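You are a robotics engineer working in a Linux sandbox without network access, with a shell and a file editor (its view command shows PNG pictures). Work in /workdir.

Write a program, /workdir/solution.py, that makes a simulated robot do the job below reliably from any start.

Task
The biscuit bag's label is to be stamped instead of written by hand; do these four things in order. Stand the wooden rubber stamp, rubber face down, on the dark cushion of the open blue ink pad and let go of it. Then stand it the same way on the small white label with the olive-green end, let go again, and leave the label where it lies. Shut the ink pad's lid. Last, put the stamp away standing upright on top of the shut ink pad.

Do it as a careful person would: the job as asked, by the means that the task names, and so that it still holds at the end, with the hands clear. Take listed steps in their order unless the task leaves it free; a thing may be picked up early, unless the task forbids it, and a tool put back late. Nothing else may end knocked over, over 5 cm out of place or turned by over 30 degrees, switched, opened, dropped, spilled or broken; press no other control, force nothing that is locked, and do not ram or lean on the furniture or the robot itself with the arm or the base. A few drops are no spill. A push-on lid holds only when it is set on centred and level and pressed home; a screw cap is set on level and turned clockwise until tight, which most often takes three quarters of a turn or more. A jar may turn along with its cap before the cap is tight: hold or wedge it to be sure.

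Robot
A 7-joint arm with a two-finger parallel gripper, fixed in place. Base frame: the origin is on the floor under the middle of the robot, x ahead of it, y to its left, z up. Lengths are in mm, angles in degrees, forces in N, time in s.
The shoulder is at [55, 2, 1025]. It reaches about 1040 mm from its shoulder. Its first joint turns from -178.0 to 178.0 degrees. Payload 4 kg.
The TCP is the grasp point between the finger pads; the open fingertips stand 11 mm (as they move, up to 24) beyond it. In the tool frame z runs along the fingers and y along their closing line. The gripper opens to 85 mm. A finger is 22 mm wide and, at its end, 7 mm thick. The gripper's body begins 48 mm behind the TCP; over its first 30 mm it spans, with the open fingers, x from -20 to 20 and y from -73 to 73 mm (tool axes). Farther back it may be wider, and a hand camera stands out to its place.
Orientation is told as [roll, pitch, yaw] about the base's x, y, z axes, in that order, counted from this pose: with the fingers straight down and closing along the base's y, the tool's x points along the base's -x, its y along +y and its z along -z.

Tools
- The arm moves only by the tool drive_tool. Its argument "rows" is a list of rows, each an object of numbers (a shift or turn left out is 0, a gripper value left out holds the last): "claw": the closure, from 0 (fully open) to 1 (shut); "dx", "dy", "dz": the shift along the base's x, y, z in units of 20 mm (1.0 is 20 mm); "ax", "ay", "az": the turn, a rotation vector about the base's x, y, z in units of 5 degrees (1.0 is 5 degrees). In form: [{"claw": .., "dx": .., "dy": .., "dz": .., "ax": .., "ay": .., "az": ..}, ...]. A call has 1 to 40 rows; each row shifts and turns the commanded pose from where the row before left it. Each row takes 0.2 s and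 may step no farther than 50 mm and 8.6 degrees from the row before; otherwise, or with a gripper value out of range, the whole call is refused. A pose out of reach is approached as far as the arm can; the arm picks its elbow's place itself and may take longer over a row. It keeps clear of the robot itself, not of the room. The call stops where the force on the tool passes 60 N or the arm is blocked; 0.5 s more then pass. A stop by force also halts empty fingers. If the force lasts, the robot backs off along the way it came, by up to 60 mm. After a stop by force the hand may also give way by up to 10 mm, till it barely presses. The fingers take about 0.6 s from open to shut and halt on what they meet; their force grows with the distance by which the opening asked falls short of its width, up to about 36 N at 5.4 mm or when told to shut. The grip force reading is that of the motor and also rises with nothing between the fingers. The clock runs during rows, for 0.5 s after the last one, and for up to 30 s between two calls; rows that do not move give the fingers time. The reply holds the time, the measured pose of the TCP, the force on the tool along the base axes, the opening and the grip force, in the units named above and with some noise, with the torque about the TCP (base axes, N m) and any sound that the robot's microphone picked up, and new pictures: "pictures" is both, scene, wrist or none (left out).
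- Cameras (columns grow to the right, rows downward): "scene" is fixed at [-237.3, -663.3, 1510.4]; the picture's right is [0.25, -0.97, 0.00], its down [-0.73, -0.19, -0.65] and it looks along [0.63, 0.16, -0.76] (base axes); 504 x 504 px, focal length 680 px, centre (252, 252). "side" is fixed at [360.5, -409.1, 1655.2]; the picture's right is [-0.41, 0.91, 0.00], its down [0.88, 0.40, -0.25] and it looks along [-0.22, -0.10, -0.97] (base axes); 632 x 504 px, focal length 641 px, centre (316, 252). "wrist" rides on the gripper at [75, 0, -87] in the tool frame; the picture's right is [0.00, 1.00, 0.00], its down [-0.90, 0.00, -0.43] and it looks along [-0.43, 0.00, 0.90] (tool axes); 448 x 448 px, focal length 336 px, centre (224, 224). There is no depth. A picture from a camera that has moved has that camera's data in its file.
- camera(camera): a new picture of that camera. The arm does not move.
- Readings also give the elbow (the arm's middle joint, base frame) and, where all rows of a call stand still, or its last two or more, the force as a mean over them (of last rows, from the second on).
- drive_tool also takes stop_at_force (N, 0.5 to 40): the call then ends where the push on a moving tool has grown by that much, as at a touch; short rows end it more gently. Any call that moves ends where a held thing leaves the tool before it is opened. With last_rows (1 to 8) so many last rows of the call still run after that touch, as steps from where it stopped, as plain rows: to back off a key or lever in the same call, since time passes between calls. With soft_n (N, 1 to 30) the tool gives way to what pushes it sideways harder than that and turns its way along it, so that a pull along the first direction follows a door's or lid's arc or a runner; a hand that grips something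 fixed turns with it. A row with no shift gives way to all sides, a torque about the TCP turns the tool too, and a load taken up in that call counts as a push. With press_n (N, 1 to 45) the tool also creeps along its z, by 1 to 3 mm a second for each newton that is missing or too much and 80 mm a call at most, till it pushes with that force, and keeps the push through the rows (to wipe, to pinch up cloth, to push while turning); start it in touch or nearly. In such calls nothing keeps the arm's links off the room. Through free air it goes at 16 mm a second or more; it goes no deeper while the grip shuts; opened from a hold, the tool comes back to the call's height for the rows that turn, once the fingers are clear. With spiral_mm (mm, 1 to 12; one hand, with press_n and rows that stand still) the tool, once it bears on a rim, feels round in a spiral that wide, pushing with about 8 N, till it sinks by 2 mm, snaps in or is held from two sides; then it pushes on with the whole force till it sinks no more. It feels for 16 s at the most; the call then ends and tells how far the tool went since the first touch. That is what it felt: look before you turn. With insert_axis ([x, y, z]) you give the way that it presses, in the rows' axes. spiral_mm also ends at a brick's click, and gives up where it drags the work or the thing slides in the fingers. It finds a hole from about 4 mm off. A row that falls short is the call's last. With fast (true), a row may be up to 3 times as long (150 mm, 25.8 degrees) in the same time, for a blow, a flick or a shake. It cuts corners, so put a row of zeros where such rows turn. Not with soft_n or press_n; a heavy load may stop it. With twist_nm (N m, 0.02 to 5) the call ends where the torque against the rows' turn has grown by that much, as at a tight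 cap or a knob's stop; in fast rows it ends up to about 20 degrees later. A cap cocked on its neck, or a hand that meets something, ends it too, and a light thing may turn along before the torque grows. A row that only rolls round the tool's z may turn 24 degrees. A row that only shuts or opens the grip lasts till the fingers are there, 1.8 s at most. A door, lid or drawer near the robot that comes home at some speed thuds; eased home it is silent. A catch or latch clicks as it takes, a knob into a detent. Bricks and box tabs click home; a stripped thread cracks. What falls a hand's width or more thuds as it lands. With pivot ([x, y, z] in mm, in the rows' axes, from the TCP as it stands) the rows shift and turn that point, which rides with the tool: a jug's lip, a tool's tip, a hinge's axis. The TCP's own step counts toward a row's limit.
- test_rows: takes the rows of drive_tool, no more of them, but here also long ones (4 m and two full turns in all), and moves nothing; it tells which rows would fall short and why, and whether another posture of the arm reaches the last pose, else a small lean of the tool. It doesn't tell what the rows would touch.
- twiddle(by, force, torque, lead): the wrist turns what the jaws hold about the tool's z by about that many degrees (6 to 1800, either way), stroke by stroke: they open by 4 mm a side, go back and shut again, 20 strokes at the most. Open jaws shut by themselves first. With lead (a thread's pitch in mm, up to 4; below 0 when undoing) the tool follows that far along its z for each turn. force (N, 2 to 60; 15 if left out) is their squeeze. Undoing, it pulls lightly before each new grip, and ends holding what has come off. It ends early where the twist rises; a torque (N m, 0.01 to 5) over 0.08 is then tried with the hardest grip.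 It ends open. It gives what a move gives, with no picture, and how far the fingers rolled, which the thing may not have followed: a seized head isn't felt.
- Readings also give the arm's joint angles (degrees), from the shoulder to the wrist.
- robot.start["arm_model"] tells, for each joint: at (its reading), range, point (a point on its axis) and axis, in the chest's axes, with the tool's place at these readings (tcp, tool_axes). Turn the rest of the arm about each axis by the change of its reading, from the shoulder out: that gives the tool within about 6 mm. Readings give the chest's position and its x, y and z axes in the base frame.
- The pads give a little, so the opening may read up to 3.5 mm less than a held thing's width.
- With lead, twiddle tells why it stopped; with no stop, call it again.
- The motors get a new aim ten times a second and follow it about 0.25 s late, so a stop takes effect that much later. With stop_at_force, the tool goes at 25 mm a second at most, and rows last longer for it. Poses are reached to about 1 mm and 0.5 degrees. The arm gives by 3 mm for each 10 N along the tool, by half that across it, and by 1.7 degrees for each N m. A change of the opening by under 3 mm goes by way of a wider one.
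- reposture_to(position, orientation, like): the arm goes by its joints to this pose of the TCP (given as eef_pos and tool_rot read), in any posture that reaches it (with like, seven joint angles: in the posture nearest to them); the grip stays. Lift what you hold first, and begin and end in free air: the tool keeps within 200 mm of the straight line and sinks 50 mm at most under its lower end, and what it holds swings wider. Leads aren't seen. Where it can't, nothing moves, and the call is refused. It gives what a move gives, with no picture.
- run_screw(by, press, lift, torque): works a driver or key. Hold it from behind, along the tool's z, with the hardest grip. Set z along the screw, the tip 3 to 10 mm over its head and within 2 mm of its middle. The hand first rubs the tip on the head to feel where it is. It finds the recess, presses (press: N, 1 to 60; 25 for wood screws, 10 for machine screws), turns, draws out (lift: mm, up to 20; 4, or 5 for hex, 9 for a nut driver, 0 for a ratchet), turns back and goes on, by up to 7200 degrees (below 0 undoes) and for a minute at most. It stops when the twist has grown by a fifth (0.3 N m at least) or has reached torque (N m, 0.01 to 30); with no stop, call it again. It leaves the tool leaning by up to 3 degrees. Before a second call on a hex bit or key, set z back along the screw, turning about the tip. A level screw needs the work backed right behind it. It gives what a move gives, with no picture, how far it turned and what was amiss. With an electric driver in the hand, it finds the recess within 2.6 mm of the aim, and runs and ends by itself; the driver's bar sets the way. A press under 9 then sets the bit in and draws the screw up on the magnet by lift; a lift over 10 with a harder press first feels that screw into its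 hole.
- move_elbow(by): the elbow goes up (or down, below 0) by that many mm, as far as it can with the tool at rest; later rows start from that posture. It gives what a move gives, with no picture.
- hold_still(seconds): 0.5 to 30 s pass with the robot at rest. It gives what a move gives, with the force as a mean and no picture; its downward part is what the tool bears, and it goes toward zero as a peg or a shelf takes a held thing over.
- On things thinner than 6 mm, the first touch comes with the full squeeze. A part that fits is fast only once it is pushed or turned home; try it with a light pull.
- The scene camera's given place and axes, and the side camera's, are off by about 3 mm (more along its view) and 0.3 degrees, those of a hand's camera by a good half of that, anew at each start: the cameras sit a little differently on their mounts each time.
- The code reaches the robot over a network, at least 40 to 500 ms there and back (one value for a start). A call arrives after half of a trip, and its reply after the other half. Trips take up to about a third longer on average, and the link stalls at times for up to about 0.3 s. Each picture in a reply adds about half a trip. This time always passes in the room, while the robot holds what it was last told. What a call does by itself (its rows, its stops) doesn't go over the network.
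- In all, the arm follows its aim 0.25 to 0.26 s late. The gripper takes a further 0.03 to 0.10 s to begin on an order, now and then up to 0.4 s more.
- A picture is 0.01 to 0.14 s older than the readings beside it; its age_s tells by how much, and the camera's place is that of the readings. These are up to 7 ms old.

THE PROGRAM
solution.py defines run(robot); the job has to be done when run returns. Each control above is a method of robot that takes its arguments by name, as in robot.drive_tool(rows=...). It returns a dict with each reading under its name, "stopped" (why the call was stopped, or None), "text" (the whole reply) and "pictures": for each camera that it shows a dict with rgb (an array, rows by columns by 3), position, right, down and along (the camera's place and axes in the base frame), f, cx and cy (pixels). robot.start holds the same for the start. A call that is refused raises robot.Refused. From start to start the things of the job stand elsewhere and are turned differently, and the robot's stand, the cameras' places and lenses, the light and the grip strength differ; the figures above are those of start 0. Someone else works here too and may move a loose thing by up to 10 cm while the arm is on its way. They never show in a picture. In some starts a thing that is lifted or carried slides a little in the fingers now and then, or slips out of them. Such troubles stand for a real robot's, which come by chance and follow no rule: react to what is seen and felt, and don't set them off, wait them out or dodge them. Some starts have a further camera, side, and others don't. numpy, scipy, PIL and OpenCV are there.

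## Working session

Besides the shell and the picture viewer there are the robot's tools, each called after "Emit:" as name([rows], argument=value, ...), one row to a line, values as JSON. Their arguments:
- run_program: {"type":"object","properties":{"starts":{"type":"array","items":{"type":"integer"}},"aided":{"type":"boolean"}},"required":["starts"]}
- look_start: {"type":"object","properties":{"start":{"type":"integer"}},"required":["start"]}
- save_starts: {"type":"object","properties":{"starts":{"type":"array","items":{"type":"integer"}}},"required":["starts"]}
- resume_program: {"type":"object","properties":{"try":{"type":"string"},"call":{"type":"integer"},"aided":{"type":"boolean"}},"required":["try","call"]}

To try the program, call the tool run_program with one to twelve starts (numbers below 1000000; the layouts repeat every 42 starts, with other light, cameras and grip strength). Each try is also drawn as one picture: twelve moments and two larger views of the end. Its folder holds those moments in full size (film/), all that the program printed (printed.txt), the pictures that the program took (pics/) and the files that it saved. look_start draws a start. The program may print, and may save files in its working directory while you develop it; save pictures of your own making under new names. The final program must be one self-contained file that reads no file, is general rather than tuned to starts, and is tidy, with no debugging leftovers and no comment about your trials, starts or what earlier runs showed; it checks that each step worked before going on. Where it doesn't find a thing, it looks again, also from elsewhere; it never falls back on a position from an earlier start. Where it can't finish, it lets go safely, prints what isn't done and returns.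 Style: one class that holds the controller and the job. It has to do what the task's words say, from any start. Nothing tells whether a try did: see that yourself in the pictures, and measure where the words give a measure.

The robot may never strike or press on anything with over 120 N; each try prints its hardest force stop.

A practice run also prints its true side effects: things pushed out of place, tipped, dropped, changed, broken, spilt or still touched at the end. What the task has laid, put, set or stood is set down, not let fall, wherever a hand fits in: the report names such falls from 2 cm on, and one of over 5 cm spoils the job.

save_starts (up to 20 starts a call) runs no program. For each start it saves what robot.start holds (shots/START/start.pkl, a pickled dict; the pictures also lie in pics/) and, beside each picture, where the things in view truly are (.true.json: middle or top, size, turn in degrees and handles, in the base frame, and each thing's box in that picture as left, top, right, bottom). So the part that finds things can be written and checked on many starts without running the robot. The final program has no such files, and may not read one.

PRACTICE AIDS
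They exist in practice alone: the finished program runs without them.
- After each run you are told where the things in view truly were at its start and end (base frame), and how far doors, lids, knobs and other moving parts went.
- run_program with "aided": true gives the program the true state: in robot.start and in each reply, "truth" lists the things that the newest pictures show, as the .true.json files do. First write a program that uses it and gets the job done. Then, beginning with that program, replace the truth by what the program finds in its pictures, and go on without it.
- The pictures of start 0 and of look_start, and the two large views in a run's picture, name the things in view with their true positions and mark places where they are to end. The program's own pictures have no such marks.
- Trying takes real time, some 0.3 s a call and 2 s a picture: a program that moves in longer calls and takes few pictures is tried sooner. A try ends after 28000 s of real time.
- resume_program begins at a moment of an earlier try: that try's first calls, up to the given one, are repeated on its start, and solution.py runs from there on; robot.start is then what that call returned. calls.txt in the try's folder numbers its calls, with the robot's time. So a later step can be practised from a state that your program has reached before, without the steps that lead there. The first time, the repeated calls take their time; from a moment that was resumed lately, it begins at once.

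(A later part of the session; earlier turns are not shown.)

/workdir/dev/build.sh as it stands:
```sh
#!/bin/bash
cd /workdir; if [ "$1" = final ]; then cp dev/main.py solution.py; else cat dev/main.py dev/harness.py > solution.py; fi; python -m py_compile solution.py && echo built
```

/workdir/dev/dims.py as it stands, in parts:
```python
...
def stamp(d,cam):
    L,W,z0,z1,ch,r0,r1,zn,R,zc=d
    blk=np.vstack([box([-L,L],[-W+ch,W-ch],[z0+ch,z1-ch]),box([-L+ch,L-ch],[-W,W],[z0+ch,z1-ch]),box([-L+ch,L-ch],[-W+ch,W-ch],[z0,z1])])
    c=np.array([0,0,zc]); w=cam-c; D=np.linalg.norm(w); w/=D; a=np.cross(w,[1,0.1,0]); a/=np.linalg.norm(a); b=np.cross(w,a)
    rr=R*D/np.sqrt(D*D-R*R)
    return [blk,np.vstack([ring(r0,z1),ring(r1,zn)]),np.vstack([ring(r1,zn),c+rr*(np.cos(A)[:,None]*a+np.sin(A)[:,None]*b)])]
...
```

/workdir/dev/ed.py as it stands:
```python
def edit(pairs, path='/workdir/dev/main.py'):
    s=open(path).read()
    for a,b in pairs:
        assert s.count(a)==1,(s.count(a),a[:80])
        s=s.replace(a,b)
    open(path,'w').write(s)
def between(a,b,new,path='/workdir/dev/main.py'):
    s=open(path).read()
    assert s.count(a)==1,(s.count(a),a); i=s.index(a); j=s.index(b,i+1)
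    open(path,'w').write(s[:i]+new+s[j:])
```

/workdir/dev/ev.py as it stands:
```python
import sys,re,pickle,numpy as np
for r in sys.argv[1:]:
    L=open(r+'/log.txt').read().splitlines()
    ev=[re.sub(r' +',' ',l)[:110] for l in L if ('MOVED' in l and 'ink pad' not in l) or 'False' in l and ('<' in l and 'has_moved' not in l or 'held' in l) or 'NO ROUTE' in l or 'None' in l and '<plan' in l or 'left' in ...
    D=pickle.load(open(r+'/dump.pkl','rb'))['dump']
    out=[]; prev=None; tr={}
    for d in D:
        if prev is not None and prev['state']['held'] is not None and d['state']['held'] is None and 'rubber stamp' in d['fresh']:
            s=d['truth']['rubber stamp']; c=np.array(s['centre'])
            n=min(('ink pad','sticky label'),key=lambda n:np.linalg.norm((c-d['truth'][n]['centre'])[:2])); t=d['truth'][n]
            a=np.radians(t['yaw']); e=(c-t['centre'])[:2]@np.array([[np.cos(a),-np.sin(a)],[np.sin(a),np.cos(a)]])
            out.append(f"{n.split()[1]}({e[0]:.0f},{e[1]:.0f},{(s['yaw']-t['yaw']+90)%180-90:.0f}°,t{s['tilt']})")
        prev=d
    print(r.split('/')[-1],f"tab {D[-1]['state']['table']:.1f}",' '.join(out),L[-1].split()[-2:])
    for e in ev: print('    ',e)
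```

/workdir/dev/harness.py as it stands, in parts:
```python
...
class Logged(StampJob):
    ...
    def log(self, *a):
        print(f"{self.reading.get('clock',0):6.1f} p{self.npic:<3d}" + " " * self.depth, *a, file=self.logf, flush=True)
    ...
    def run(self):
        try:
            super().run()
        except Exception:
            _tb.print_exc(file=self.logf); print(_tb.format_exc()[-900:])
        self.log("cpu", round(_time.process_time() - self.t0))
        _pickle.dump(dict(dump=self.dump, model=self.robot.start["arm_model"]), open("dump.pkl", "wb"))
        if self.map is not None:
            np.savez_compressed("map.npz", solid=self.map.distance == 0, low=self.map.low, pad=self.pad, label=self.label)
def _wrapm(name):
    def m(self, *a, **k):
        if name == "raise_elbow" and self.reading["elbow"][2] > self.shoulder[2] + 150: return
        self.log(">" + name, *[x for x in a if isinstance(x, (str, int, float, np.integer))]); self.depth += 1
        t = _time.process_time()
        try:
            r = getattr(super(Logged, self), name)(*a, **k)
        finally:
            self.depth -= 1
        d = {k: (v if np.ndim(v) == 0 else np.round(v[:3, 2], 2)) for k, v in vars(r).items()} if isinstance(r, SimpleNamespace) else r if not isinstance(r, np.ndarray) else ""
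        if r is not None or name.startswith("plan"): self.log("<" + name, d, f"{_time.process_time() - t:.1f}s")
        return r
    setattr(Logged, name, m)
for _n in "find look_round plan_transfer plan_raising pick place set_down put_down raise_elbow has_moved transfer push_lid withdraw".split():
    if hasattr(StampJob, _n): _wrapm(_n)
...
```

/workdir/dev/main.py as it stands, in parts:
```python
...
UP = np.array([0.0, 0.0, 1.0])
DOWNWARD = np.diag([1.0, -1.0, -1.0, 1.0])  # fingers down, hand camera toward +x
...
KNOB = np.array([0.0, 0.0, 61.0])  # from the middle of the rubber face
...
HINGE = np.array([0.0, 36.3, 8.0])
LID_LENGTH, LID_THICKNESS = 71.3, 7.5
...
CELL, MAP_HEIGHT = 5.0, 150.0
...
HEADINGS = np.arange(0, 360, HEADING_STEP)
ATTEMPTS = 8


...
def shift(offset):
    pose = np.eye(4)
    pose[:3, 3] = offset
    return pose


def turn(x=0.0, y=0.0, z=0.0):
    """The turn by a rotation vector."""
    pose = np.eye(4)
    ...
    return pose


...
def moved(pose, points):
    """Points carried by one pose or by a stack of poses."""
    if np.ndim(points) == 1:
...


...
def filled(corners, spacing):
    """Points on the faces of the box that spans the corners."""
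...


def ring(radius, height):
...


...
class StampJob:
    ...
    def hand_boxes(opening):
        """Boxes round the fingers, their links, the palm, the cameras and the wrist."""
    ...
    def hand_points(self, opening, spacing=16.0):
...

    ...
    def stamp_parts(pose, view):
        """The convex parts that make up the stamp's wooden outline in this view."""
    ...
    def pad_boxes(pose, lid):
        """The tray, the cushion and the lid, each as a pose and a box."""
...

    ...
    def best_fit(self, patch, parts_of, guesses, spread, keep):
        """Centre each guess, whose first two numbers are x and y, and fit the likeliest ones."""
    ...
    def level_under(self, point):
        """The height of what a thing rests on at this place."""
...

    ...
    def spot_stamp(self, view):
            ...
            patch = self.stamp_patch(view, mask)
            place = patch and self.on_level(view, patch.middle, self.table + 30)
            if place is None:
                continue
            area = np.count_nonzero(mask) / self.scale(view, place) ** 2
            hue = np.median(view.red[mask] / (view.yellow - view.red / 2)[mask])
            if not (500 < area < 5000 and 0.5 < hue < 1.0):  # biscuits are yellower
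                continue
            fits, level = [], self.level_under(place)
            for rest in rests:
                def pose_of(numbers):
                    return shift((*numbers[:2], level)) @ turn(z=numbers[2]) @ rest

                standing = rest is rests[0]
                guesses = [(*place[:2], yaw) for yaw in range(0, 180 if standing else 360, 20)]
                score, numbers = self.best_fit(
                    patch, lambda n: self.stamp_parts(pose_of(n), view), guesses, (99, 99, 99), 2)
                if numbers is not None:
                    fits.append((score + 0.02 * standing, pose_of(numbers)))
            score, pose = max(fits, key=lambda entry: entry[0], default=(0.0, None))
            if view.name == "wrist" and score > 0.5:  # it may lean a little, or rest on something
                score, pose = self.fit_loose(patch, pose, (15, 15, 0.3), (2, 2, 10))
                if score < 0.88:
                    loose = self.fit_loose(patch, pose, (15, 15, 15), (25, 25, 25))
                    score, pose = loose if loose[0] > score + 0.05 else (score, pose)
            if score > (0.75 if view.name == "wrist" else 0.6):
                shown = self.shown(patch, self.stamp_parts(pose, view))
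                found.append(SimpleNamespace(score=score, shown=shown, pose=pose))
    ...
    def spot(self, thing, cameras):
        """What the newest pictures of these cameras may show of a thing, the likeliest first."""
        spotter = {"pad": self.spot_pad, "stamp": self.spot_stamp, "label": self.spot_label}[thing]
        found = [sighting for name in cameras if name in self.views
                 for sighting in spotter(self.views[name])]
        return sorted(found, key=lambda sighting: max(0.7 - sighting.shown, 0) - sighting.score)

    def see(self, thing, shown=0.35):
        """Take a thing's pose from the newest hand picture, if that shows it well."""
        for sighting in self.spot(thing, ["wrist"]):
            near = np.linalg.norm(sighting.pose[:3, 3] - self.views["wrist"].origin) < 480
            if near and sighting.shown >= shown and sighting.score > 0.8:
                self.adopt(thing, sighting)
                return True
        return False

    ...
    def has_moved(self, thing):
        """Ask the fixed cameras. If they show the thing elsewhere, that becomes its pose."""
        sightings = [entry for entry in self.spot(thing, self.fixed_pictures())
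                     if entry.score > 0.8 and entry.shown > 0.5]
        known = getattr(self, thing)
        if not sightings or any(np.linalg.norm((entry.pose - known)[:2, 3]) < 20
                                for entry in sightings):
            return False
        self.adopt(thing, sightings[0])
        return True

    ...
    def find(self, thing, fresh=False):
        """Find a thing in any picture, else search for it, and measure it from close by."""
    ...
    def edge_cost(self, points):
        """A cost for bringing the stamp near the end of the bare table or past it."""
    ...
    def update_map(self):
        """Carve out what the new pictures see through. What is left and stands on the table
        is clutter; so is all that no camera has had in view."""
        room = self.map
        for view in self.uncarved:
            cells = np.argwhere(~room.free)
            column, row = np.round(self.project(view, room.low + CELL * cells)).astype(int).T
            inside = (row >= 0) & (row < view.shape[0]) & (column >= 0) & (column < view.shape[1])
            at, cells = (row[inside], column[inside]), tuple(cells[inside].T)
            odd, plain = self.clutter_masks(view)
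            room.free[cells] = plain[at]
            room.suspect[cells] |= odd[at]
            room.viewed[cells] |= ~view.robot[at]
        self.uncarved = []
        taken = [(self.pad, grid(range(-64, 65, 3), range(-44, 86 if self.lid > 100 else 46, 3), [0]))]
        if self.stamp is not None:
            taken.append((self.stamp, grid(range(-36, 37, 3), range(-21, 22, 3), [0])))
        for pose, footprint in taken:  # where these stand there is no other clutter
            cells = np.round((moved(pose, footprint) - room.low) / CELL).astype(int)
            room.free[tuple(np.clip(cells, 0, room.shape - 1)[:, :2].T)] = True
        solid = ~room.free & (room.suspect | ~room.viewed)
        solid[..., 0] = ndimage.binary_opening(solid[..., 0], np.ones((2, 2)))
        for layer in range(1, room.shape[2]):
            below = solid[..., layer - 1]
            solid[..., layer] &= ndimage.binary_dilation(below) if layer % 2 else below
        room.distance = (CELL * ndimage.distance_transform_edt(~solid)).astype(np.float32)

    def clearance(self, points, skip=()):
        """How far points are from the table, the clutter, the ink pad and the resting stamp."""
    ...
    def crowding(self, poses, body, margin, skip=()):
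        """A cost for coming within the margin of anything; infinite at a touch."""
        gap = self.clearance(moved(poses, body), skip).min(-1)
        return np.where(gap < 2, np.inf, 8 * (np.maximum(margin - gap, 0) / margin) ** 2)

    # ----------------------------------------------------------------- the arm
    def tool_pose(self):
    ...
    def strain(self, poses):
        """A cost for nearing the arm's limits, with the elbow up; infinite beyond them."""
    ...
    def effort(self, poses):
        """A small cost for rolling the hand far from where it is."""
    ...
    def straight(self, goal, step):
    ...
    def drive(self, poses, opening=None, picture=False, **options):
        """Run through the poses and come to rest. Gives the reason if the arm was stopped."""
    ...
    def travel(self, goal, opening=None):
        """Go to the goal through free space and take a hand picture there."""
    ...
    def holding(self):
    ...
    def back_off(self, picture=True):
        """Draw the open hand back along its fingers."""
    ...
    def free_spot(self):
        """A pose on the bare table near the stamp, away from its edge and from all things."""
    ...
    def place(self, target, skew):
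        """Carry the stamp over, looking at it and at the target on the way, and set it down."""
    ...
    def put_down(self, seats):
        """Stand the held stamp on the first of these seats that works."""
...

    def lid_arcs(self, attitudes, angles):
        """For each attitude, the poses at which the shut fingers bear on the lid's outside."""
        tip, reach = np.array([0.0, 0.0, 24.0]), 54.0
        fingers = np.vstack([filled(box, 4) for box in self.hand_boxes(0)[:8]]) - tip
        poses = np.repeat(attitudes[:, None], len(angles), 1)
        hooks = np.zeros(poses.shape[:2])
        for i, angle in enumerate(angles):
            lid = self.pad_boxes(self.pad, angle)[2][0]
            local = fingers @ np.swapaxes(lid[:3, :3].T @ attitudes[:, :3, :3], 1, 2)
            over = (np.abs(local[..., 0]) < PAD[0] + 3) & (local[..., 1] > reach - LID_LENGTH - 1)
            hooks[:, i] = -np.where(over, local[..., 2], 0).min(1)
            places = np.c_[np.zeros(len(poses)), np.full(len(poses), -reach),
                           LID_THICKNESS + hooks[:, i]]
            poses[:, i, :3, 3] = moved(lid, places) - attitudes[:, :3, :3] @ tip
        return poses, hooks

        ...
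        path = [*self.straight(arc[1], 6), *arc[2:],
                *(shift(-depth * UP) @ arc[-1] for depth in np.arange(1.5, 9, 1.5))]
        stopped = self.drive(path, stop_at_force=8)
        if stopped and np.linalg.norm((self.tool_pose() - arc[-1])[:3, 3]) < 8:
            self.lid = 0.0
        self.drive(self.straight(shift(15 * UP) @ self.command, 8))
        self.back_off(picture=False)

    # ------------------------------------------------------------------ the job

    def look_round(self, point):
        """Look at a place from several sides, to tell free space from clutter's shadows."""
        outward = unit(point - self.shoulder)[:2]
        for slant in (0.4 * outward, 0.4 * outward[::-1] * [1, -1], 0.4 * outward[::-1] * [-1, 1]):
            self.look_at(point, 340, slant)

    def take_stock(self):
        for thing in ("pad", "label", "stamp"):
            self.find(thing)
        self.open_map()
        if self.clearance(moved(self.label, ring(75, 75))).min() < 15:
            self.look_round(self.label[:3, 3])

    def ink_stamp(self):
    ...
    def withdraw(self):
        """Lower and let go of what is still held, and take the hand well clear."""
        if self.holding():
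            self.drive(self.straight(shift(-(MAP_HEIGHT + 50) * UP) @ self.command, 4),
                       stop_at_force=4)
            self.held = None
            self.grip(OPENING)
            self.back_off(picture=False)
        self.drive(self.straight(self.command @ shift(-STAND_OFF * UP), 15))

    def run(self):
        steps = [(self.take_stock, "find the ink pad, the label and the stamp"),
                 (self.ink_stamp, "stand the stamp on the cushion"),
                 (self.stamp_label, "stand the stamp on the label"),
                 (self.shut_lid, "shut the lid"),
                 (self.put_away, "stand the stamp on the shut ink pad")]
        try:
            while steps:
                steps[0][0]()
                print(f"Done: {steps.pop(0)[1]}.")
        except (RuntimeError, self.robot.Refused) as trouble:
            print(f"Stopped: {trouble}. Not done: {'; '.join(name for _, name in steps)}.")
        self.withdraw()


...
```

```bash
cd /workdir/dev; cp main.py main_v10.py; cat > e1.py <<'EOF'
from ed import *
edit([
# label threshold and sightings near the known pose
('''        return sorted(found, key=lambda sighting: max(0.7 - sighting.shown, 0) - sighting.score)
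''','''        known = getattr(self, thing)
        for entry in found:
            entry.strayed = 0.0 if known is None else np.linalg.norm((entry.pose - known)[:2, 3])
        return sorted(found, key=lambda entry: max(0.7 - entry.shown, 0) - entry.score
                      + 0.1 * (entry.strayed > NUDGE))
'''),
('''            if near and sighting.shown >= shown and sighting.score > 0.8:
''','''            if near and sighting.shown >= shown and sighting.score > least:
'''),
('''        for sighting in self.spot(thing, ["wrist"]):
''','''        least = 0.9 if thing == "label" else 0.8
        for sighting in self.spot(thing, ["wrist"]):
'''),
('''                     if entry.score > 0.8 and entry.shown > 0.5]
        known = getattr(self, thing)
        if not sightings or any(np.linalg.norm((entry.pose - known)[:2, 3]) < 20
                                for entry in sightings):
''','''                     if entry.score > 0.8 and entry.shown > 0.5 and entry.strayed < NUDGE]
        if not sightings or any(entry.strayed < 20 for entry in sightings):
'''),
('''ATTEMPTS = 8
''','''NUDGE = 160.0  # a thing that someone has moved lies within this of where it was seen
ATTEMPTS = 8
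'''),
# stamp levels
('''            fits, level = [], self.level_under(place)
            for rest in rests:
                def pose_of(numbers):
                    return shift((*numbers[:2], level)) @ turn(z=numbers[2]) @ rest

                standing = rest is rests[0]
                guesses = [(*place[:2], yaw) for yaw in range(0, 180 if standing else 360, 20)]
                score, numbers = self.best_fit(
                    patch, lambda n: self.stamp_parts(pose_of(n), view), guesses, (99, 99, 99), 2)
                if numbers is not None:
                    fits.append((score + 0.02 * standing, pose_of(numbers)))
''','''            fits, levels = [], {self.level_under(point) for point in place + ring(35, 0)}
            for rest, level in itertools.product(rests, levels):
                def pose_of(numbers):
                    return shift((*numbers[:2], level)) @ turn(z=numbers[2]) @ rest

                standing = rest is rests[0]
                if not standing and any(score > 0.93 for score, _ in fits):
                    break
                guesses = [(*place[:2], yaw) for yaw in range(0, 180 if standing else 360, 20)]
                score, numbers = self.best_fit(
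                    patch, lambda n: self.stamp_parts(pose_of(n), view), guesses, (99, 99, 99), 2)
                if numbers is not None:
                    afloat = self.level_under(np.append(numbers[:2], level)) != level
                    fits.append((score + 0.02 * standing - 0.1 * afloat, pose_of(numbers)))
'''),
# map rind
('''        room.distance = (CELL * ndimage.distance_transform_edt(~solid)).astype(np.float32)
''','''        rind = solid & ~ndimage.binary_erosion(solid, border_value=1)  # most often still air
        room.distance = CELL * (ndimage.distance_transform_edt(~solid) + rind / 2)
'''),
('''        return np.where(gap < 2, np.inf, 8 * (np.maximum(margin - gap, 0) / margin) ** 2)
''','''        cost = 8 * (np.maximum(margin - gap, 0) / margin) ** 2 + 20 * (gap < 4)
        return np.where(gap < 2, np.inf, cost)
'''),
('''        if self.clearance(moved(self.label, ring(75, 75))).min() < 15:
            self.look_round(self.label[:3, 3])
''','''        for place in (self.label[:3, 3], moved(self.pad, 1.5 * HINGE), self.stamp[:3, 3]):
            if self.clearance(place[None] + 60 * UP, ("table", "pad", "stamp"))[0] < 90:
                self.look_round(place)
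'''),
('''        except (RuntimeError, self.robot.Refused) as trouble:
''','''        except Exception as trouble:  # whatever it is, the hand has to let go safely
'''),
('''        """Lower and let go of what is still held, and take the hand well clear."""
        if self.holding():
''','''        """Set down what is still held, and take the hand well clear."""
        if self.holding():
            self.put_down([self.free_spot()])
        if self.holding():
'''),
])
between('''    def lid_arcs(self''','''    # ------------------------------------------------------------------ the job''','''    def lid_arcs(self, attitudes):
        """For each attitude, a pose short of the lid and then those at which the shut fingers
        bear on its outside, all the way round; and how far the tip then stands off the lid."""
        tip, reach = np.array([0.0, 0.0, 24.0]), 54.0
        fingers = np.vstack([filled(box, 4) for box in self.hand_boxes(0)[:8]]) - tip
        angles = np.linspace(self.lid + 12, 0, int(self.lid / 5) + 4)
        poses = np.repeat(attitudes[:, None], len(angles), 1)
        along, hooks = attitudes[:, :3, 2], np.zeros(poses.shape[:2])
        for i, angle in enumerate(angles):
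            lid = self.pad_boxes(self.pad, angle)[2][0]
            local = fingers @ np.swapaxes(lid[:3, :3].T @ attitudes[:, :3, :3], 1, 2)
            hooks[:, i] = -np.where(local[..., 1] > reach - LID_LENGTH - 1, local[..., 2], 0).min(1)
            places = moved(lid, np.outer(LID_THICKNESS + hooks[:, i], UP) - (0, reach, 0))
            sunk = np.maximum(self.table + 14 - places[:, 2:], 0)
            poses[:, i, :3, 3] = places + along * (sunk / along[:, 2:] - tip[2])
        return np.concatenate([poses[:, :1] @ shift(-45 * UP), poses], 1), hooks.max(1)

    def plan_push(self):
        """The attitude of the fingers on the lid, and how far from its middle they bear."""
        attitudes = self.attitudes.reshape(-1, 4, 4)
        poses, hooks = self.lid_arcs(attitudes)
        ease = (self.strain(poses).max(1) + self.effort(poses[:, 0]) + (hooks / 14) ** 2
                + 2 * (attitudes[:, :2, 2] ** 2).sum(1) + 12 * attitudes[:, 2, 1] ** 2)
        easiest, body = ease.argsort()[:300], self.hand_points(0)
        samples = poses[easiest][:, np.r_[0, 1:poses.shape[1]:4]]
        least, plan = np.inf, None
        for aside in (0, -20, 20, -38, 38):
            cost = ease[easiest] + (aside / 22) ** 2
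            if cost.min() < least:
                cost += self.crowding(shift(aside * self.pad[:3, 0]) @ samples, body, 30,
                                      ("pad", "table")).max(1)
            if cost.min() < least:
                least, plan = cost.min(), (attitudes[easiest[cost.argmin()]], aside)
        return plan

    def push_lid(self):
        """One attempt to lead the lid round its hinge with the fingertips and press it home."""
        def arc():
            return shift(aside * self.pad[:3, 0]) @ self.lid_arcs(attitude[None])[0][0]

        plan, before = self.plan_push(), self.pad
        if plan is None:
            self.look_round(moved(self.pad, 1.5 * HINGE))
            return
        attitude, aside = plan
        if not self.travel(arc()[0], 0):
            return
        if self.see("pad", shown=0.25) and np.abs(self.pad - before)[:3].max() > 10:
            return
        poses = arc()
        path = [*self.straight(poses[1], 6), *poses[2:],
                *(shift(-depth * UP) @ poses[-1] for depth in np.arange(1.5, 9, 1.5))]
        stopped = self.drive(path, stop_at_force=8)
        if stopped and np.linalg.norm((self.tool_pose() - poses[-1])[:3, 3]) < 8:
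            self.lid = 0.0
        self.drive(self.straight(shift(15 * UP) @ self.command, 8))
        self.back_off(picture=False)

''')
EOF
python e1.py; sed -i 's/plan_transfer plan_raising pick/plan_transfer plan_raising plan_push pick/' harness.py
python - <<'EOF'
import re
s=open('/workdir/dev/harness.py').read()
s=s.replace('''        if r is not None or name.startswith("plan")''','''        if isinstance(r, tuple): d = (np.round(r[0][:3, 2], 2), r[1])
        if r is not None or name.startswith("plan")''')
s=s.replace('solid=self.map.distance == 0','solid=self.map.distance < 3')
open('/workdir/dev/harness.py','w').write(s)
EOF
./build.sh
```

```text
built
```

Emit:
run_program(starts=[111,0,2,3,5,7], aided=true)

```text
start 111: the program ran to its end; ended at 238 s after 64 calls; force stops 0; side effects: none; picture: runs/011_start111/film.png
truly, at the start (base frame, mm): rubber stamp middle [146.0, -538.0, 789.0], turned 123.0 degrees; ink pad middle [289.0, -581.0, 757.0], turned 171.0 degrees; sticky label middle [161.0, -793.0, 752.0], turned 172.0 degrees; ink pad lid middle [280.0, -638.0, 788.0], turned to 115.1 degrees (shut 0.0, open 180.0); mesh pen holder middle [219.0, -728.0, 796.0], turned -131.0 degrees; blue marker pen middle [258.0, -727.0, 822.0], turned -102.0 degrees
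truly, at the end (base frame, mm): rubber stamp middle [288.0, -575.0, 805.0], turned 176.0 degrees; ink pad middle [289.0, -577.0, 757.0], turned 174.0 degrees; sticky label middle [161.0, -793.0, 752.0], turned 172.0 degrees; ink pad lid middle [289.0, -577.0, 765.0], turned to -0.0 degrees (shut 0.0, open 180.0); blue marker pen middle [258.0, -727.0, 822.0], turned -102.0 degrees; mesh pen holder middle [219.0, -728.0, 796.0], turned -131.0 degrees; blue marker cap middle [247.0, -738.0, 768.0], turned -102.0 degrees; backing paper middle [161.0, -793.0, 750.0], turned 172.0 degrees; kitchen scale tare button middle [659.0, -533.0, 769.0], slid to -0.0 (shut 0.0, open 2.0)
truly, parts that move: ink pad lid turns from 0 (shut) to 180 (open) degrees: 115.1 at the start, -0 to 115.2 on the way, -0 at the end; kitchen scale tare button slides from 0 (shut) to 2 (open) mm: -0 at the start, -0 to -0 on the way, -0 at the end
Done: find the ink pad, the label and the stamp.
Done: stand the stamp on the cushion.
Done: stand the stamp on the label.
Done: shut the lid.
Done: stand the stamp on the shut ink pad.

start 0: the program ran to its end; ended at 179 s after 59 calls; force stops 0; side effects: none; picture: runs/011_start0/film.png
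truly, at the start (base frame, mm): rubber stamp middle [117.0, -543.0, 789.0], turned -92.0 degrees; ink pad middle [430.0, -583.0, 757.0], turned -22.0 degrees; sticky label middle [143.0, -717.0, 752.0], turned -125.0 degrees; ink pad lid middle [451.0, -530.0, 788.0], turned to 115.1 degrees (shut 0.0, open 180.0); backing paper middle [143.0, -717.0, 750.0], turned -125.0 degrees; pillow biscuit middle [-120.0, -841.0, 755.0], turned -114.0 degrees
truly, at the end (base frame, mm): rubber stamp middle [430.0, -588.0, 805.0], turned -32.0 degrees; ink pad middle [428.0, -592.0, 757.0], turned -21.0 degrees; sticky label middle [143.0, -717.0, 752.0], turned -125.0 degrees; ink pad lid middle [428.0, -592.0, 765.0], turned to -0.0 degrees (shut 0.0, open 180.0); kitchen scale tare button middle [659.0, -533.0, 769.0], slid to -0.0 (shut 0.0, open 2.0); backing paper middle [143.0, -717.0, 750.0], turned -125.0 degrees; kitchen scale middle [760.0, -548.0, 759.0], turned -131.0 degrees; blue marker pen middle [146.0, -839.0, 822.0], turned -102.0 degrees; tongs middle [690.0, -300.0, 765.0], turned -129.0 degrees; blue marker cap middle [135.0, -850.0, 768.0], turned -102.0 degrees; mesh pen holder middle [108.0, -840.0, 796.0], turned -131.0 degrees
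truly, parts that move: ink pad lid turns from 0 (shut) to 180 (open) degrees: 115.1 at the start, -0 to 115.2 on the way, -0 at the end; kitchen scale tare button slides from 0 (shut) to 2 (open) mm: -0 at the start, -0 to -0 on the way, -0 at the end
Done: find the ink pad, the label and the stamp.
Done: stand the stamp on the cushion.
Done: stand the stamp on the label.
Done: shut the lid.
Done: stand the stamp on the shut ink pad.

start 2: the program ran to its end; ended at 172 s after 51 calls; force stops 0; side effects: none; picture: runs/011_start2/film.png
truly, at the start (base frame, mm): rubber stamp middle [43.0, -477.0, 789.0], turned -121.0 degrees; ink pad middle [342.0, -538.0, 757.0], turned -73.0 degrees; sticky label middle [-5.0, -725.0, 752.0], turned -171.0 degrees; ink pad lid middle [397.0, -521.0, 788.0], turned to 115.1 degrees (shut 0.0, open 180.0); blue marker pen middle [190.0, -725.0, 822.0], turned -102.0 degrees; mesh pen holder middle [151.0, -725.0, 796.0], turned -131.0 degrees; backing paper middle [-5.0, -725.0, 750.0], turned -171.0 degrees
truly, at the end (base frame, mm): rubber stamp middle [339.0, -541.0, 805.0], turned -72.0 degrees; ink pad middle [339.0, -539.0, 757.0], turned -73.0 degrees; sticky label middle [-5.0, -725.0, 752.0], turned -171.0 degrees; ink pad lid middle [339.0, -539.0, 765.0], turned to -0.0 degrees (shut 0.0, open 180.0); blue marker pen middle [190.0, -725.0, 822.0], turned -102.0 degrees; mesh pen holder middle [151.0, -725.0, 796.0], turned -131.0 degrees; kitchen scale tare button middle [589.0, -533.0, 769.0], slid to -0.0 (shut 0.0, open 2.0); kitchen scale middle [690.0, -548.0, 759.0], turned -131.0 degrees; tongs middle [619.0, -300.0, 765.0], turned -129.0 degrees; backing paper middle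 [-5.0, -725.0, 750.0], turned -171.0 degrees
truly, parts that move: ink pad lid turns from 0 (shut) to 180 (open) degrees: 115.1 at the start, -0 to 115.2 on the way, -0 at the end; kitchen scale tare button slides from 0 (shut) to 2 (open) mm: -0 at the start, -0 to -0 on the way, -0 at the end
Done: find the ink pad, the label and the stamp.
Done: stand the stamp on the cushion.
Done: stand the stamp on the label.
Done: shut the lid.
Done: stand the stamp on the shut ink pad.

start 3: the program ran to its end; ended at 165 s after 57 calls; force stops 0; side effects: none; picture: runs/011_start3/film.png
truly, at the start (base frame, mm): rubber stamp middle [469.0, -374.0, 789.0], turned 94.0 degrees; ink pad middle [390.0, -224.0, 757.0], turned -103.0 degrees; sticky label middle [494.0, -563.0, 752.0], turned 66.0 degrees; ink pad lid middle [446.0, -237.0, 788.0], turned to 115.1 degrees (shut 0.0, open 180.0); backing paper middle [494.0, -563.0, 750.0], turned 66.0 degrees
truly, at the end (base frame, mm): rubber stamp middle [388.0, -222.0, 805.0], turned 77.0 degrees; ink pad middle [389.0, -223.0, 757.0], turned -103.0 degrees; sticky label middle [494.0, -563.0, 752.0], turned 67.0 degrees; ink pad lid middle [389.0, -223.0, 765.0], turned to -0.0 degrees (shut 0.0, open 180.0); backing paper middle [494.0, -563.0, 750.0], turned 67.0 degrees
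truly, parts that move: ink pad lid turns from 0 (shut) to 180 (open) degrees: 115.1 at the start, -0 to 115.2 on the way, -0 at the end
Done: find the ink pad, the label and the stamp.
Done: stand the stamp on the cushion.
Done: stand the stamp on the label.
Done: shut the lid.
Done: stand the stamp on the shut ink pad.

start 5: the program ran to its end; ended at 178 s after 55 calls; force stops 0; side effects: none; picture: runs/011_start5/film.png
truly, at the start (base frame, mm): rubber stamp middle [70.0, -541.0, 789.0], turned 83.0 degrees; ink pad middle [367.0, -566.0, 757.0], turned 100.0 degrees; sticky label middle [46.0, -688.0, 752.0], turned -133.0 degrees; ink pad lid middle [311.0, -576.0, 788.0], turned to 115.1 degrees (shut 0.0, open 180.0); tongs middle [619.0, -300.0, 765.0], turned -129.0 degrees; kitchen scale tare button middle [589.0, -533.0, 769.0], slid to -0.0 (shut 0.0, open 2.0); pillow biscuit middle [731.0, -348.0, 759.0], turned -20.0 degrees; pillow biscuit middle [747.0, -366.0, 759.0], turned -52.0 degrees; pillow biscuit middle [748.0, -331.0, 759.0], turned -72.0 degrees; kitchen scale middle [690.0, -548.0, 759.0], turned -131.0 degrees; pillow biscuit middle [765.0, -344.0, 759.0], turned -10.0 degrees; pillow biscuit middle [764.0, -307.0, 759.0], turned -46.0 degrees; pillow biscuit middle [771.0, -384.0, 759.0], turned -85.0 degrees; pillow biscuit dish middle [774.0, -336.0, 764.0], turned -130.0 degrees; pillow biscuit middle [781.0, -328.0, 759.0], turned -13.0 degrees; pillow biscuit middle [783.0, -362.0, 759.0], turned 30.0 degrees
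truly, at the end (base frame, mm): rubber stamp middle [375.0, -564.0, 805.0], turned 99.0 degrees; ink pad middle [374.0, -565.0, 757.0], turned 100.0 degrees; sticky label middle [46.0, -688.0, 752.0], turned -132.0 degrees; ink pad lid middle [374.0, -565.0, 765.0], turned to -0.0 degrees (shut 0.0, open 180.0); kitchen scale tare button middle [589.0, -533.0, 769.0], slid to -0.0 (shut 0.0, open 2.0); blue marker pen middle [89.0, -825.0, 822.0], turned -102.0 degrees; backing paper middle [46.0, -688.0, 750.0], turned -132.0 degrees; kitchen scale middle [690.0, -548.0, 759.0], turned -131.0 degrees; mesh pen holder middle [51.0, -826.0, 796.0], turned -131.0 degrees; tongs middle [619.0, -300.0, 765.0], turned -129.0 degrees
truly, parts that move: ink pad lid turns from 0 (shut) to 180 (open) degrees: 115.1 at the start, -0 to 115.2 on the way, -0 at the end; kitchen scale tare button slides from 0 (shut) to 2 (open) mm: -0 at the start, -0 to -0 on the way, -0 at the end
Done: find the ink pad, the label and the stamp.
Done: stand the stamp on the cushion.
Done: stand the stamp on the label.
Done: shut the lid.
Done: stand the stamp on the shut ink pad.

start 7: the program ran to its end; ended at 196 s after 67 calls; force stops 0; side effects: none; picture: runs/011_start7/film.png
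truly, at the start (base frame, mm): rubber stamp middle [423.0, -333.0, 789.0], turned -85.0 degrees; ink pad middle [573.0, -262.0, 757.0], turned -19.0 degrees; sticky label middle [461.0, -509.0, 752.0], turned 97.0 degrees; ink pad lid middle [592.0, -208.0, 788.0], turned to 115.1 degrees (shut 0.0, open 180.0); blue marker pen middle [596.0, -552.0, 822.0], turned -57.0 degrees; backing paper middle [461.0, -509.0, 750.0], turned 97.0 degrees; mesh pen holder middle [570.0, -580.0, 796.0], turned -86.0 degrees; blue marker cap middle [596.0, -568.0, 768.0], turned -57.0 degrees
truly, at the end (base frame, mm): rubber stamp middle [572.0, -266.0, 805.0], turned -19.0 degrees; ink pad middle [573.0, -264.0, 757.0], turned -19.0 degrees; sticky label middle [461.0, -509.0, 752.0], turned 98.0 degrees; ink pad lid middle [573.0, -264.0, 765.0], turned to -0.0 degrees (shut 0.0, open 180.0); blue marker pen middle [596.0, -552.0, 822.0], turned -57.0 degrees; backing paper middle [461.0, -509.0, 750.0], turned 98.0 degrees; mesh pen holder middle [570.0, -580.0, 796.0], turned -86.0 degrees; blue marker cap middle [596.0, -568.0, 768.0], turned -57.0 degrees; kitchen scale tare button middle [743.0, 39.0, 769.0], slid to -0.0 (shut 0.0, open 2.0)
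truly, parts that move: ink pad lid turns from 0 (shut) to 180 (open) degrees: 115.1 at the start, -0 to 115.2 on the way, -0 at the end; kitchen scale tare button slides from 0 (shut) to 2 (open) mm: -0 at the start, -0 to -0 on the way, -0 at the end
Done: find the ink pad, the label and the stamp.
Done: stand the stamp on the cushion.
Done: stand the stamp on the label.
Done: shut the lid.
The stamp has left the fingers.
Done: stand the stamp on the shut ink pad.
```

```bash
cd /workdir; python dev/ev.py runs/011_*; cat > dev/inject.py <<'EOF'

class Injected(Logged):
    done = set()
    def once(self, key):
        if key in MODE and key not in self.done:
            self.done.add(key); self.log("### inject", key); return True
    def take_in(self, reply):
        if "noside" in MODE and reply.get("pictures"):
            reply = {**reply, "pictures": {k: v for k, v in reply["pictures"].items() if k != "side"}}
        super().take_in(reply)
    def topple(self):
        k = moved(self.stamp, KNOB); best = None
        for s in (1, -1):
            d = s * self.stamp[:3, 1]; d[2] = 0
            for h in range(0, 360, 30):
                p = turn(z=h) @ DOWNWARD; p[:3, 3] = k - 45 * d + 16 * UP
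                q = shift(62 * d) @ p
                c = self.strain(np.array([p, q, shift(60 * UP) @ p])).max() + self.crowding(np.array([p, q]), self.hand_points(0), 30, ("stamp",)).max() + self.effort(p) + self.edge_cost((k + 70 * d)[None])[0] + 9 * (np.linalg.norm((k + 60 * d - self.label[:3, 3])[:2]) < 70)
                if best is None or c < best[0]: best = (c, p, q)
        _, p, q = best
        self.travel(shift(60 * UP) @ p, 0); self.drive(self.straight(p, 10)); self.drive(self.straight(q, 8)); self.drive(self.straight(shift(70 * UP) @ q, 12))
        self.find("stamp", fresh=True)
    def ink_stamp(self):
        if self.once("topple1"): self.topple()
        super().ink_stamp()
    def stamp_label(self):
        if self.once("topple2"): self.topple()
        super().stamp_label()
    def put_away(self):
        if self.once("topple3"): self.topple()
        super().put_away()
    def fake(self, thing):
        rng = np.random.default_rng(int(self.reading["clock"] * 10)); a = rng.uniform(0, 360); d = rng.uniform(35, 100)
        p = getattr(self, thing); c = p[:3, 3]
        setattr(self, thing, shift(c + moved(turn(z=a), np.array([d, 0, 0.]))) @ turn(z=rng.uniform(-20, 20)) @ shift(-c) @ p); self.log("fake", thing, round(a), round(d))
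    def transfer(self, target):
        if target == "cushion" and self.once("stamp"): self.fake("stamp")
        return super().transfer(target)
    def place(self, target, skew):
        if target == "cushion" and self.once("pad1"): self.fake("pad")
        if target == "label" and self.once("label"): self.fake("label")
        if target == "lid" and self.once("pad3"): self.fake("pad")
        return super().place(target, skew)
    def push_lid(self):
        if self.once("pad2"): self.fake("pad")
        return super().push_lid()
def run(robot):
    Injected(robot).run()
EOF
cat > dev/build.sh <<'EOF'
#!/bin/bash
cd /workdir
if [ "$1" = final ]; then cp dev/main.py solution.py
elif [ -n "$1" ]; then (cat dev/main.py dev/harness.py; echo "MODE = '$*'.split()"; cat dev/inject.py) > solution.py
else cat dev/main.py dev/harness.py > solution.py; fi
python -m py_compile solution.py && echo built
EOF
dev/build.sh topple1 noside
```

```text
011_start0 tab 744.8 pad(3,-1,-10°,t0) label(-0,-1,3°,t4) pad(0,4,-11°,t0) ['cpu', '38']
      29.6 p7 >raise_elbow
      43.7 p9 >raise_elbow
011_start111 tab 750.7 pad(1,-2,-1°,t0) label(-3,-1,10°,t4) pad(1,-2,2°,t0) ['cpu', '47']
      30.9 p7 >raise_elbow
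      83.0 p16 <plan_transfer None 1.5s
011_start2 tab 750.5 pad(0,-2,-9°,t0) label(-0,-2,1°,t4) pad(2,-1,1°,t0) ['cpu', '44']
011_start3 tab 752.2 pad(0,0,-1°,t0) label(-1,-1,2°,t4) pad(-1,-1,0°,t0) ['cpu', '36']
      29.6 p7 >raise_elbow
011_start5 tab 747.4 pad(-1,-2,-1°,t0) label(0,1,3°,t4) pad(1,-1,-1°,t0) ['cpu', '35']
      30.2 p7 >raise_elbow
011_start7 tab 748.5 pad(2,-0,-9°,t0) label(-2,2,6°,t4) pad(-24,-105,-30°,t0) pad(-0,-2,0°,t0) ['cpu', '50']
      153.2 p33 drive n=24 op=None -> [ 546.9 -306.9 855.9] z[ 0.15 0.21 -0.97] roll -75 off 63.2/12.4 w=0.0 g=34.0
      153.2 p33 <place False 1.4s
      165.4 p40 <transfer False 11.0s
built
```

Emit:
run_program(starts=[8,10,11], aided=true)

```text
start 8: the program ran to its end; ended at 228 s after 71 calls; force stops 0; side effects: none; picture: runs/012_start8/film.png
truly, at the start (base frame, mm): rubber stamp middle [64.0, -524.0, 789.0], turned 158.0 degrees; ink pad middle [251.0, -403.0, 757.0], turned 2.0 degrees; sticky label middle [-8.0, -735.0, 752.0], turned 164.0 degrees; ink pad lid middle [249.0, -346.0, 788.0], turned to 115.1 degrees (shut 0.0, open 180.0); kitchen scale tare button middle [589.0, -533.0, 769.0], slid to -0.0 (shut 0.0, open 2.0); tongs middle [619.0, -300.0, 765.0], turned -129.0 degrees; blue marker pen middle [152.0, -763.0, 822.0], turned -102.0 degrees
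truly, at the end (base frame, mm): rubber stamp middle [253.0, -408.0, 805.0], turned -178.0 degrees; ink pad middle [251.0, -409.0, 757.0], turned 2.0 degrees; sticky label middle [-8.0, -735.0, 752.0], turned 164.0 degrees; ink pad lid middle [251.0, -409.0, 765.0], turned to -0.0 degrees (shut 0.0, open 180.0); blue marker pen middle [152.0, -763.0, 822.0], turned -102.0 degrees; mesh pen holder middle [113.0, -764.0, 796.0], turned -131.0 degrees; blue marker cap middle [141.0, -774.0, 768.0], turned -102.0 degrees; backing paper middle [-8.0, -735.0, 750.0], turned 164.0 degrees; kitchen scale tare button middle [589.0, -533.0, 769.0], slid to -0.0 (shut 0.0, open 2.0)
truly, parts that move: ink pad lid turns from 0 (shut) to 180 (open) degrees: 115.1 at the start, -0 to 115.2 on the way, -0 at the end; kitchen scale tare button slides from 0 (shut) to 2 (open) mm: -0 at the start, -0 to -0 on the way, -0 at the end
Done: find the ink pad, the label and the stamp.
The stamp has left the fingers.
Done: stand the stamp on the cushion.
Done: stand the stamp on the label.
Done: shut the lid.
Done: stand the stamp on the shut ink pad.

start 10: the program ran to its end; ended at 207 s after 69 calls; force stops 0; side effects: none; picture: runs/012_start10/film.png
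truly, at the start (base frame, mm): rubber stamp middle [381.0, -356.0, 789.0], turned 64.0 degrees; ink pad middle [659.0, -108.0, 757.0], turned 66.0 degrees; sticky label middle [499.0, -584.0, 752.0], turned -152.0 degrees; ink pad lid middle [607.0, -84.0, 788.0], turned to 115.1 degrees (shut 0.0, open 180.0); kitchen scale tare button middle [793.0, 39.0, 769.0], slid to -0.0 (shut 0.0, open 2.0); blue marker pen middle [646.0, -519.0, 822.0], turned -57.0 degrees; mesh pen holder middle [620.0, -546.0, 796.0], turned -86.0 degrees
truly, at the end (base frame, mm): rubber stamp middle [663.0, -109.0, 805.0], turned 67.0 degrees; ink pad middle [662.0, -109.0, 757.0], turned 65.0 degrees; sticky label middle [499.0, -584.0, 752.0], turned -152.0 degrees; ink pad lid middle [662.0, -109.0, 765.0], turned to -0.0 degrees (shut 0.0, open 180.0); kitchen scale tare button middle [793.0, 39.0, 769.0], slid to -0.0 (shut 0.0, open 2.0); kitchen scale middle [875.0, 100.0, 759.0], turned -86.0 degrees; tongs middle [650.0, 225.0, 765.0], turned -84.0 degrees; blue marker pen middle [646.0, -519.0, 822.0], turned -57.0 degrees; mesh pen holder middle [620.0, -546.0, 796.0], turned -86.0 degrees
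truly, parts that move: ink pad lid turns from 0 (shut) to 180 (open) degrees: 115.1 at the start, -0 to 115.2 on the way, -0 at the end; kitchen scale tare button slides from 0 (shut) to 2 (open) mm: -0 at the start, -0 to -0 on the way, -0 at the end
Done: find the ink pad, the label and the stamp.
The stamp has left the fingers.
Done: stand the stamp on the cushion.
Done: stand the stamp on the label.
Done: shut the lid.
Done: stand the stamp on the shut ink pad.

start 11: the program ran to its end; ended at 233 s after 72 calls; force stops 0; side effects: none; picture: runs/012_start11/film.png
truly, at the start (base frame, mm): rubber stamp middle [30.0, -447.0, 789.0], turned 114.0 degrees; ink pad middle [342.0, -549.0, 757.0], turned -29.0 degrees; sticky label middle [7.0, -711.0, 752.0], turned 104.0 degrees; ink pad lid middle [369.0, -499.0, 788.0], turned to 115.1 degrees (shut 0.0, open 180.0); kitchen scale tare button middle [589.0, -533.0, 769.0], slid to -0.0 (shut 0.0, open 2.0); tongs middle [619.0, -300.0, 765.0], turned -129.0 degrees; kitchen scale middle [690.0, -548.0, 759.0], turned -131.0 degrees; pillow biscuit middle [731.0, -348.0, 759.0], turned -20.0 degrees; pillow biscuit middle [747.0, -366.0, 759.0], turned -52.0 degrees; pillow biscuit middle [748.0, -331.0, 759.0], turned -72.0 degrees; blue marker pen middle [156.0, -758.0, 822.0], turned -102.0 degrees; pillow biscuit middle [765.0, -344.0, 759.0], turned -10.0 degrees
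truly, at the end (base frame, mm): rubber stamp middle [342.0, -550.0, 805.0], turned 151.0 degrees; ink pad middle [342.0, -551.0, 757.0], turned -29.0 degrees; sticky label middle [7.0, -711.0, 752.0], turned 104.0 degrees; ink pad lid middle [342.0, -551.0, 765.0], turned to -0.0 degrees (shut 0.0, open 180.0); blue marker pen middle [156.0, -758.0, 822.0], turned -102.0 degrees; mesh pen holder middle [118.0, -759.0, 796.0], turned -131.0 degrees; blue marker cap middle [145.0, -769.0, 768.0], turned -102.0 degrees; kitchen scale tare button middle [589.0, -533.0, 769.0], slid to -0.0 (shut 0.0, open 2.0); backing paper middle [7.0, -711.0, 750.0], turned 104.0 degrees; kitchen scale middle [690.0, -548.0, 759.0], turned -131.0 degrees; tongs middle [619.0, -300.0, 765.0], turned -129.0 degrees
truly, parts that move: ink pad lid turns from 0 (shut) to 180 (open) degrees: 115.1 at the start, -0 to 115.2 on the way, -0 at the end; kitchen scale tare button slides from 0 (shut) to 2 (open) mm: -0 at the start, -0 to -0 on the way, -0 at the end
Done: find the ink pad, the label and the stamp.
Done: stand the stamp on the cushion.
Done: stand the stamp on the label.
Done: shut the lid.
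Done: stand the stamp on the shut ink pad.
```

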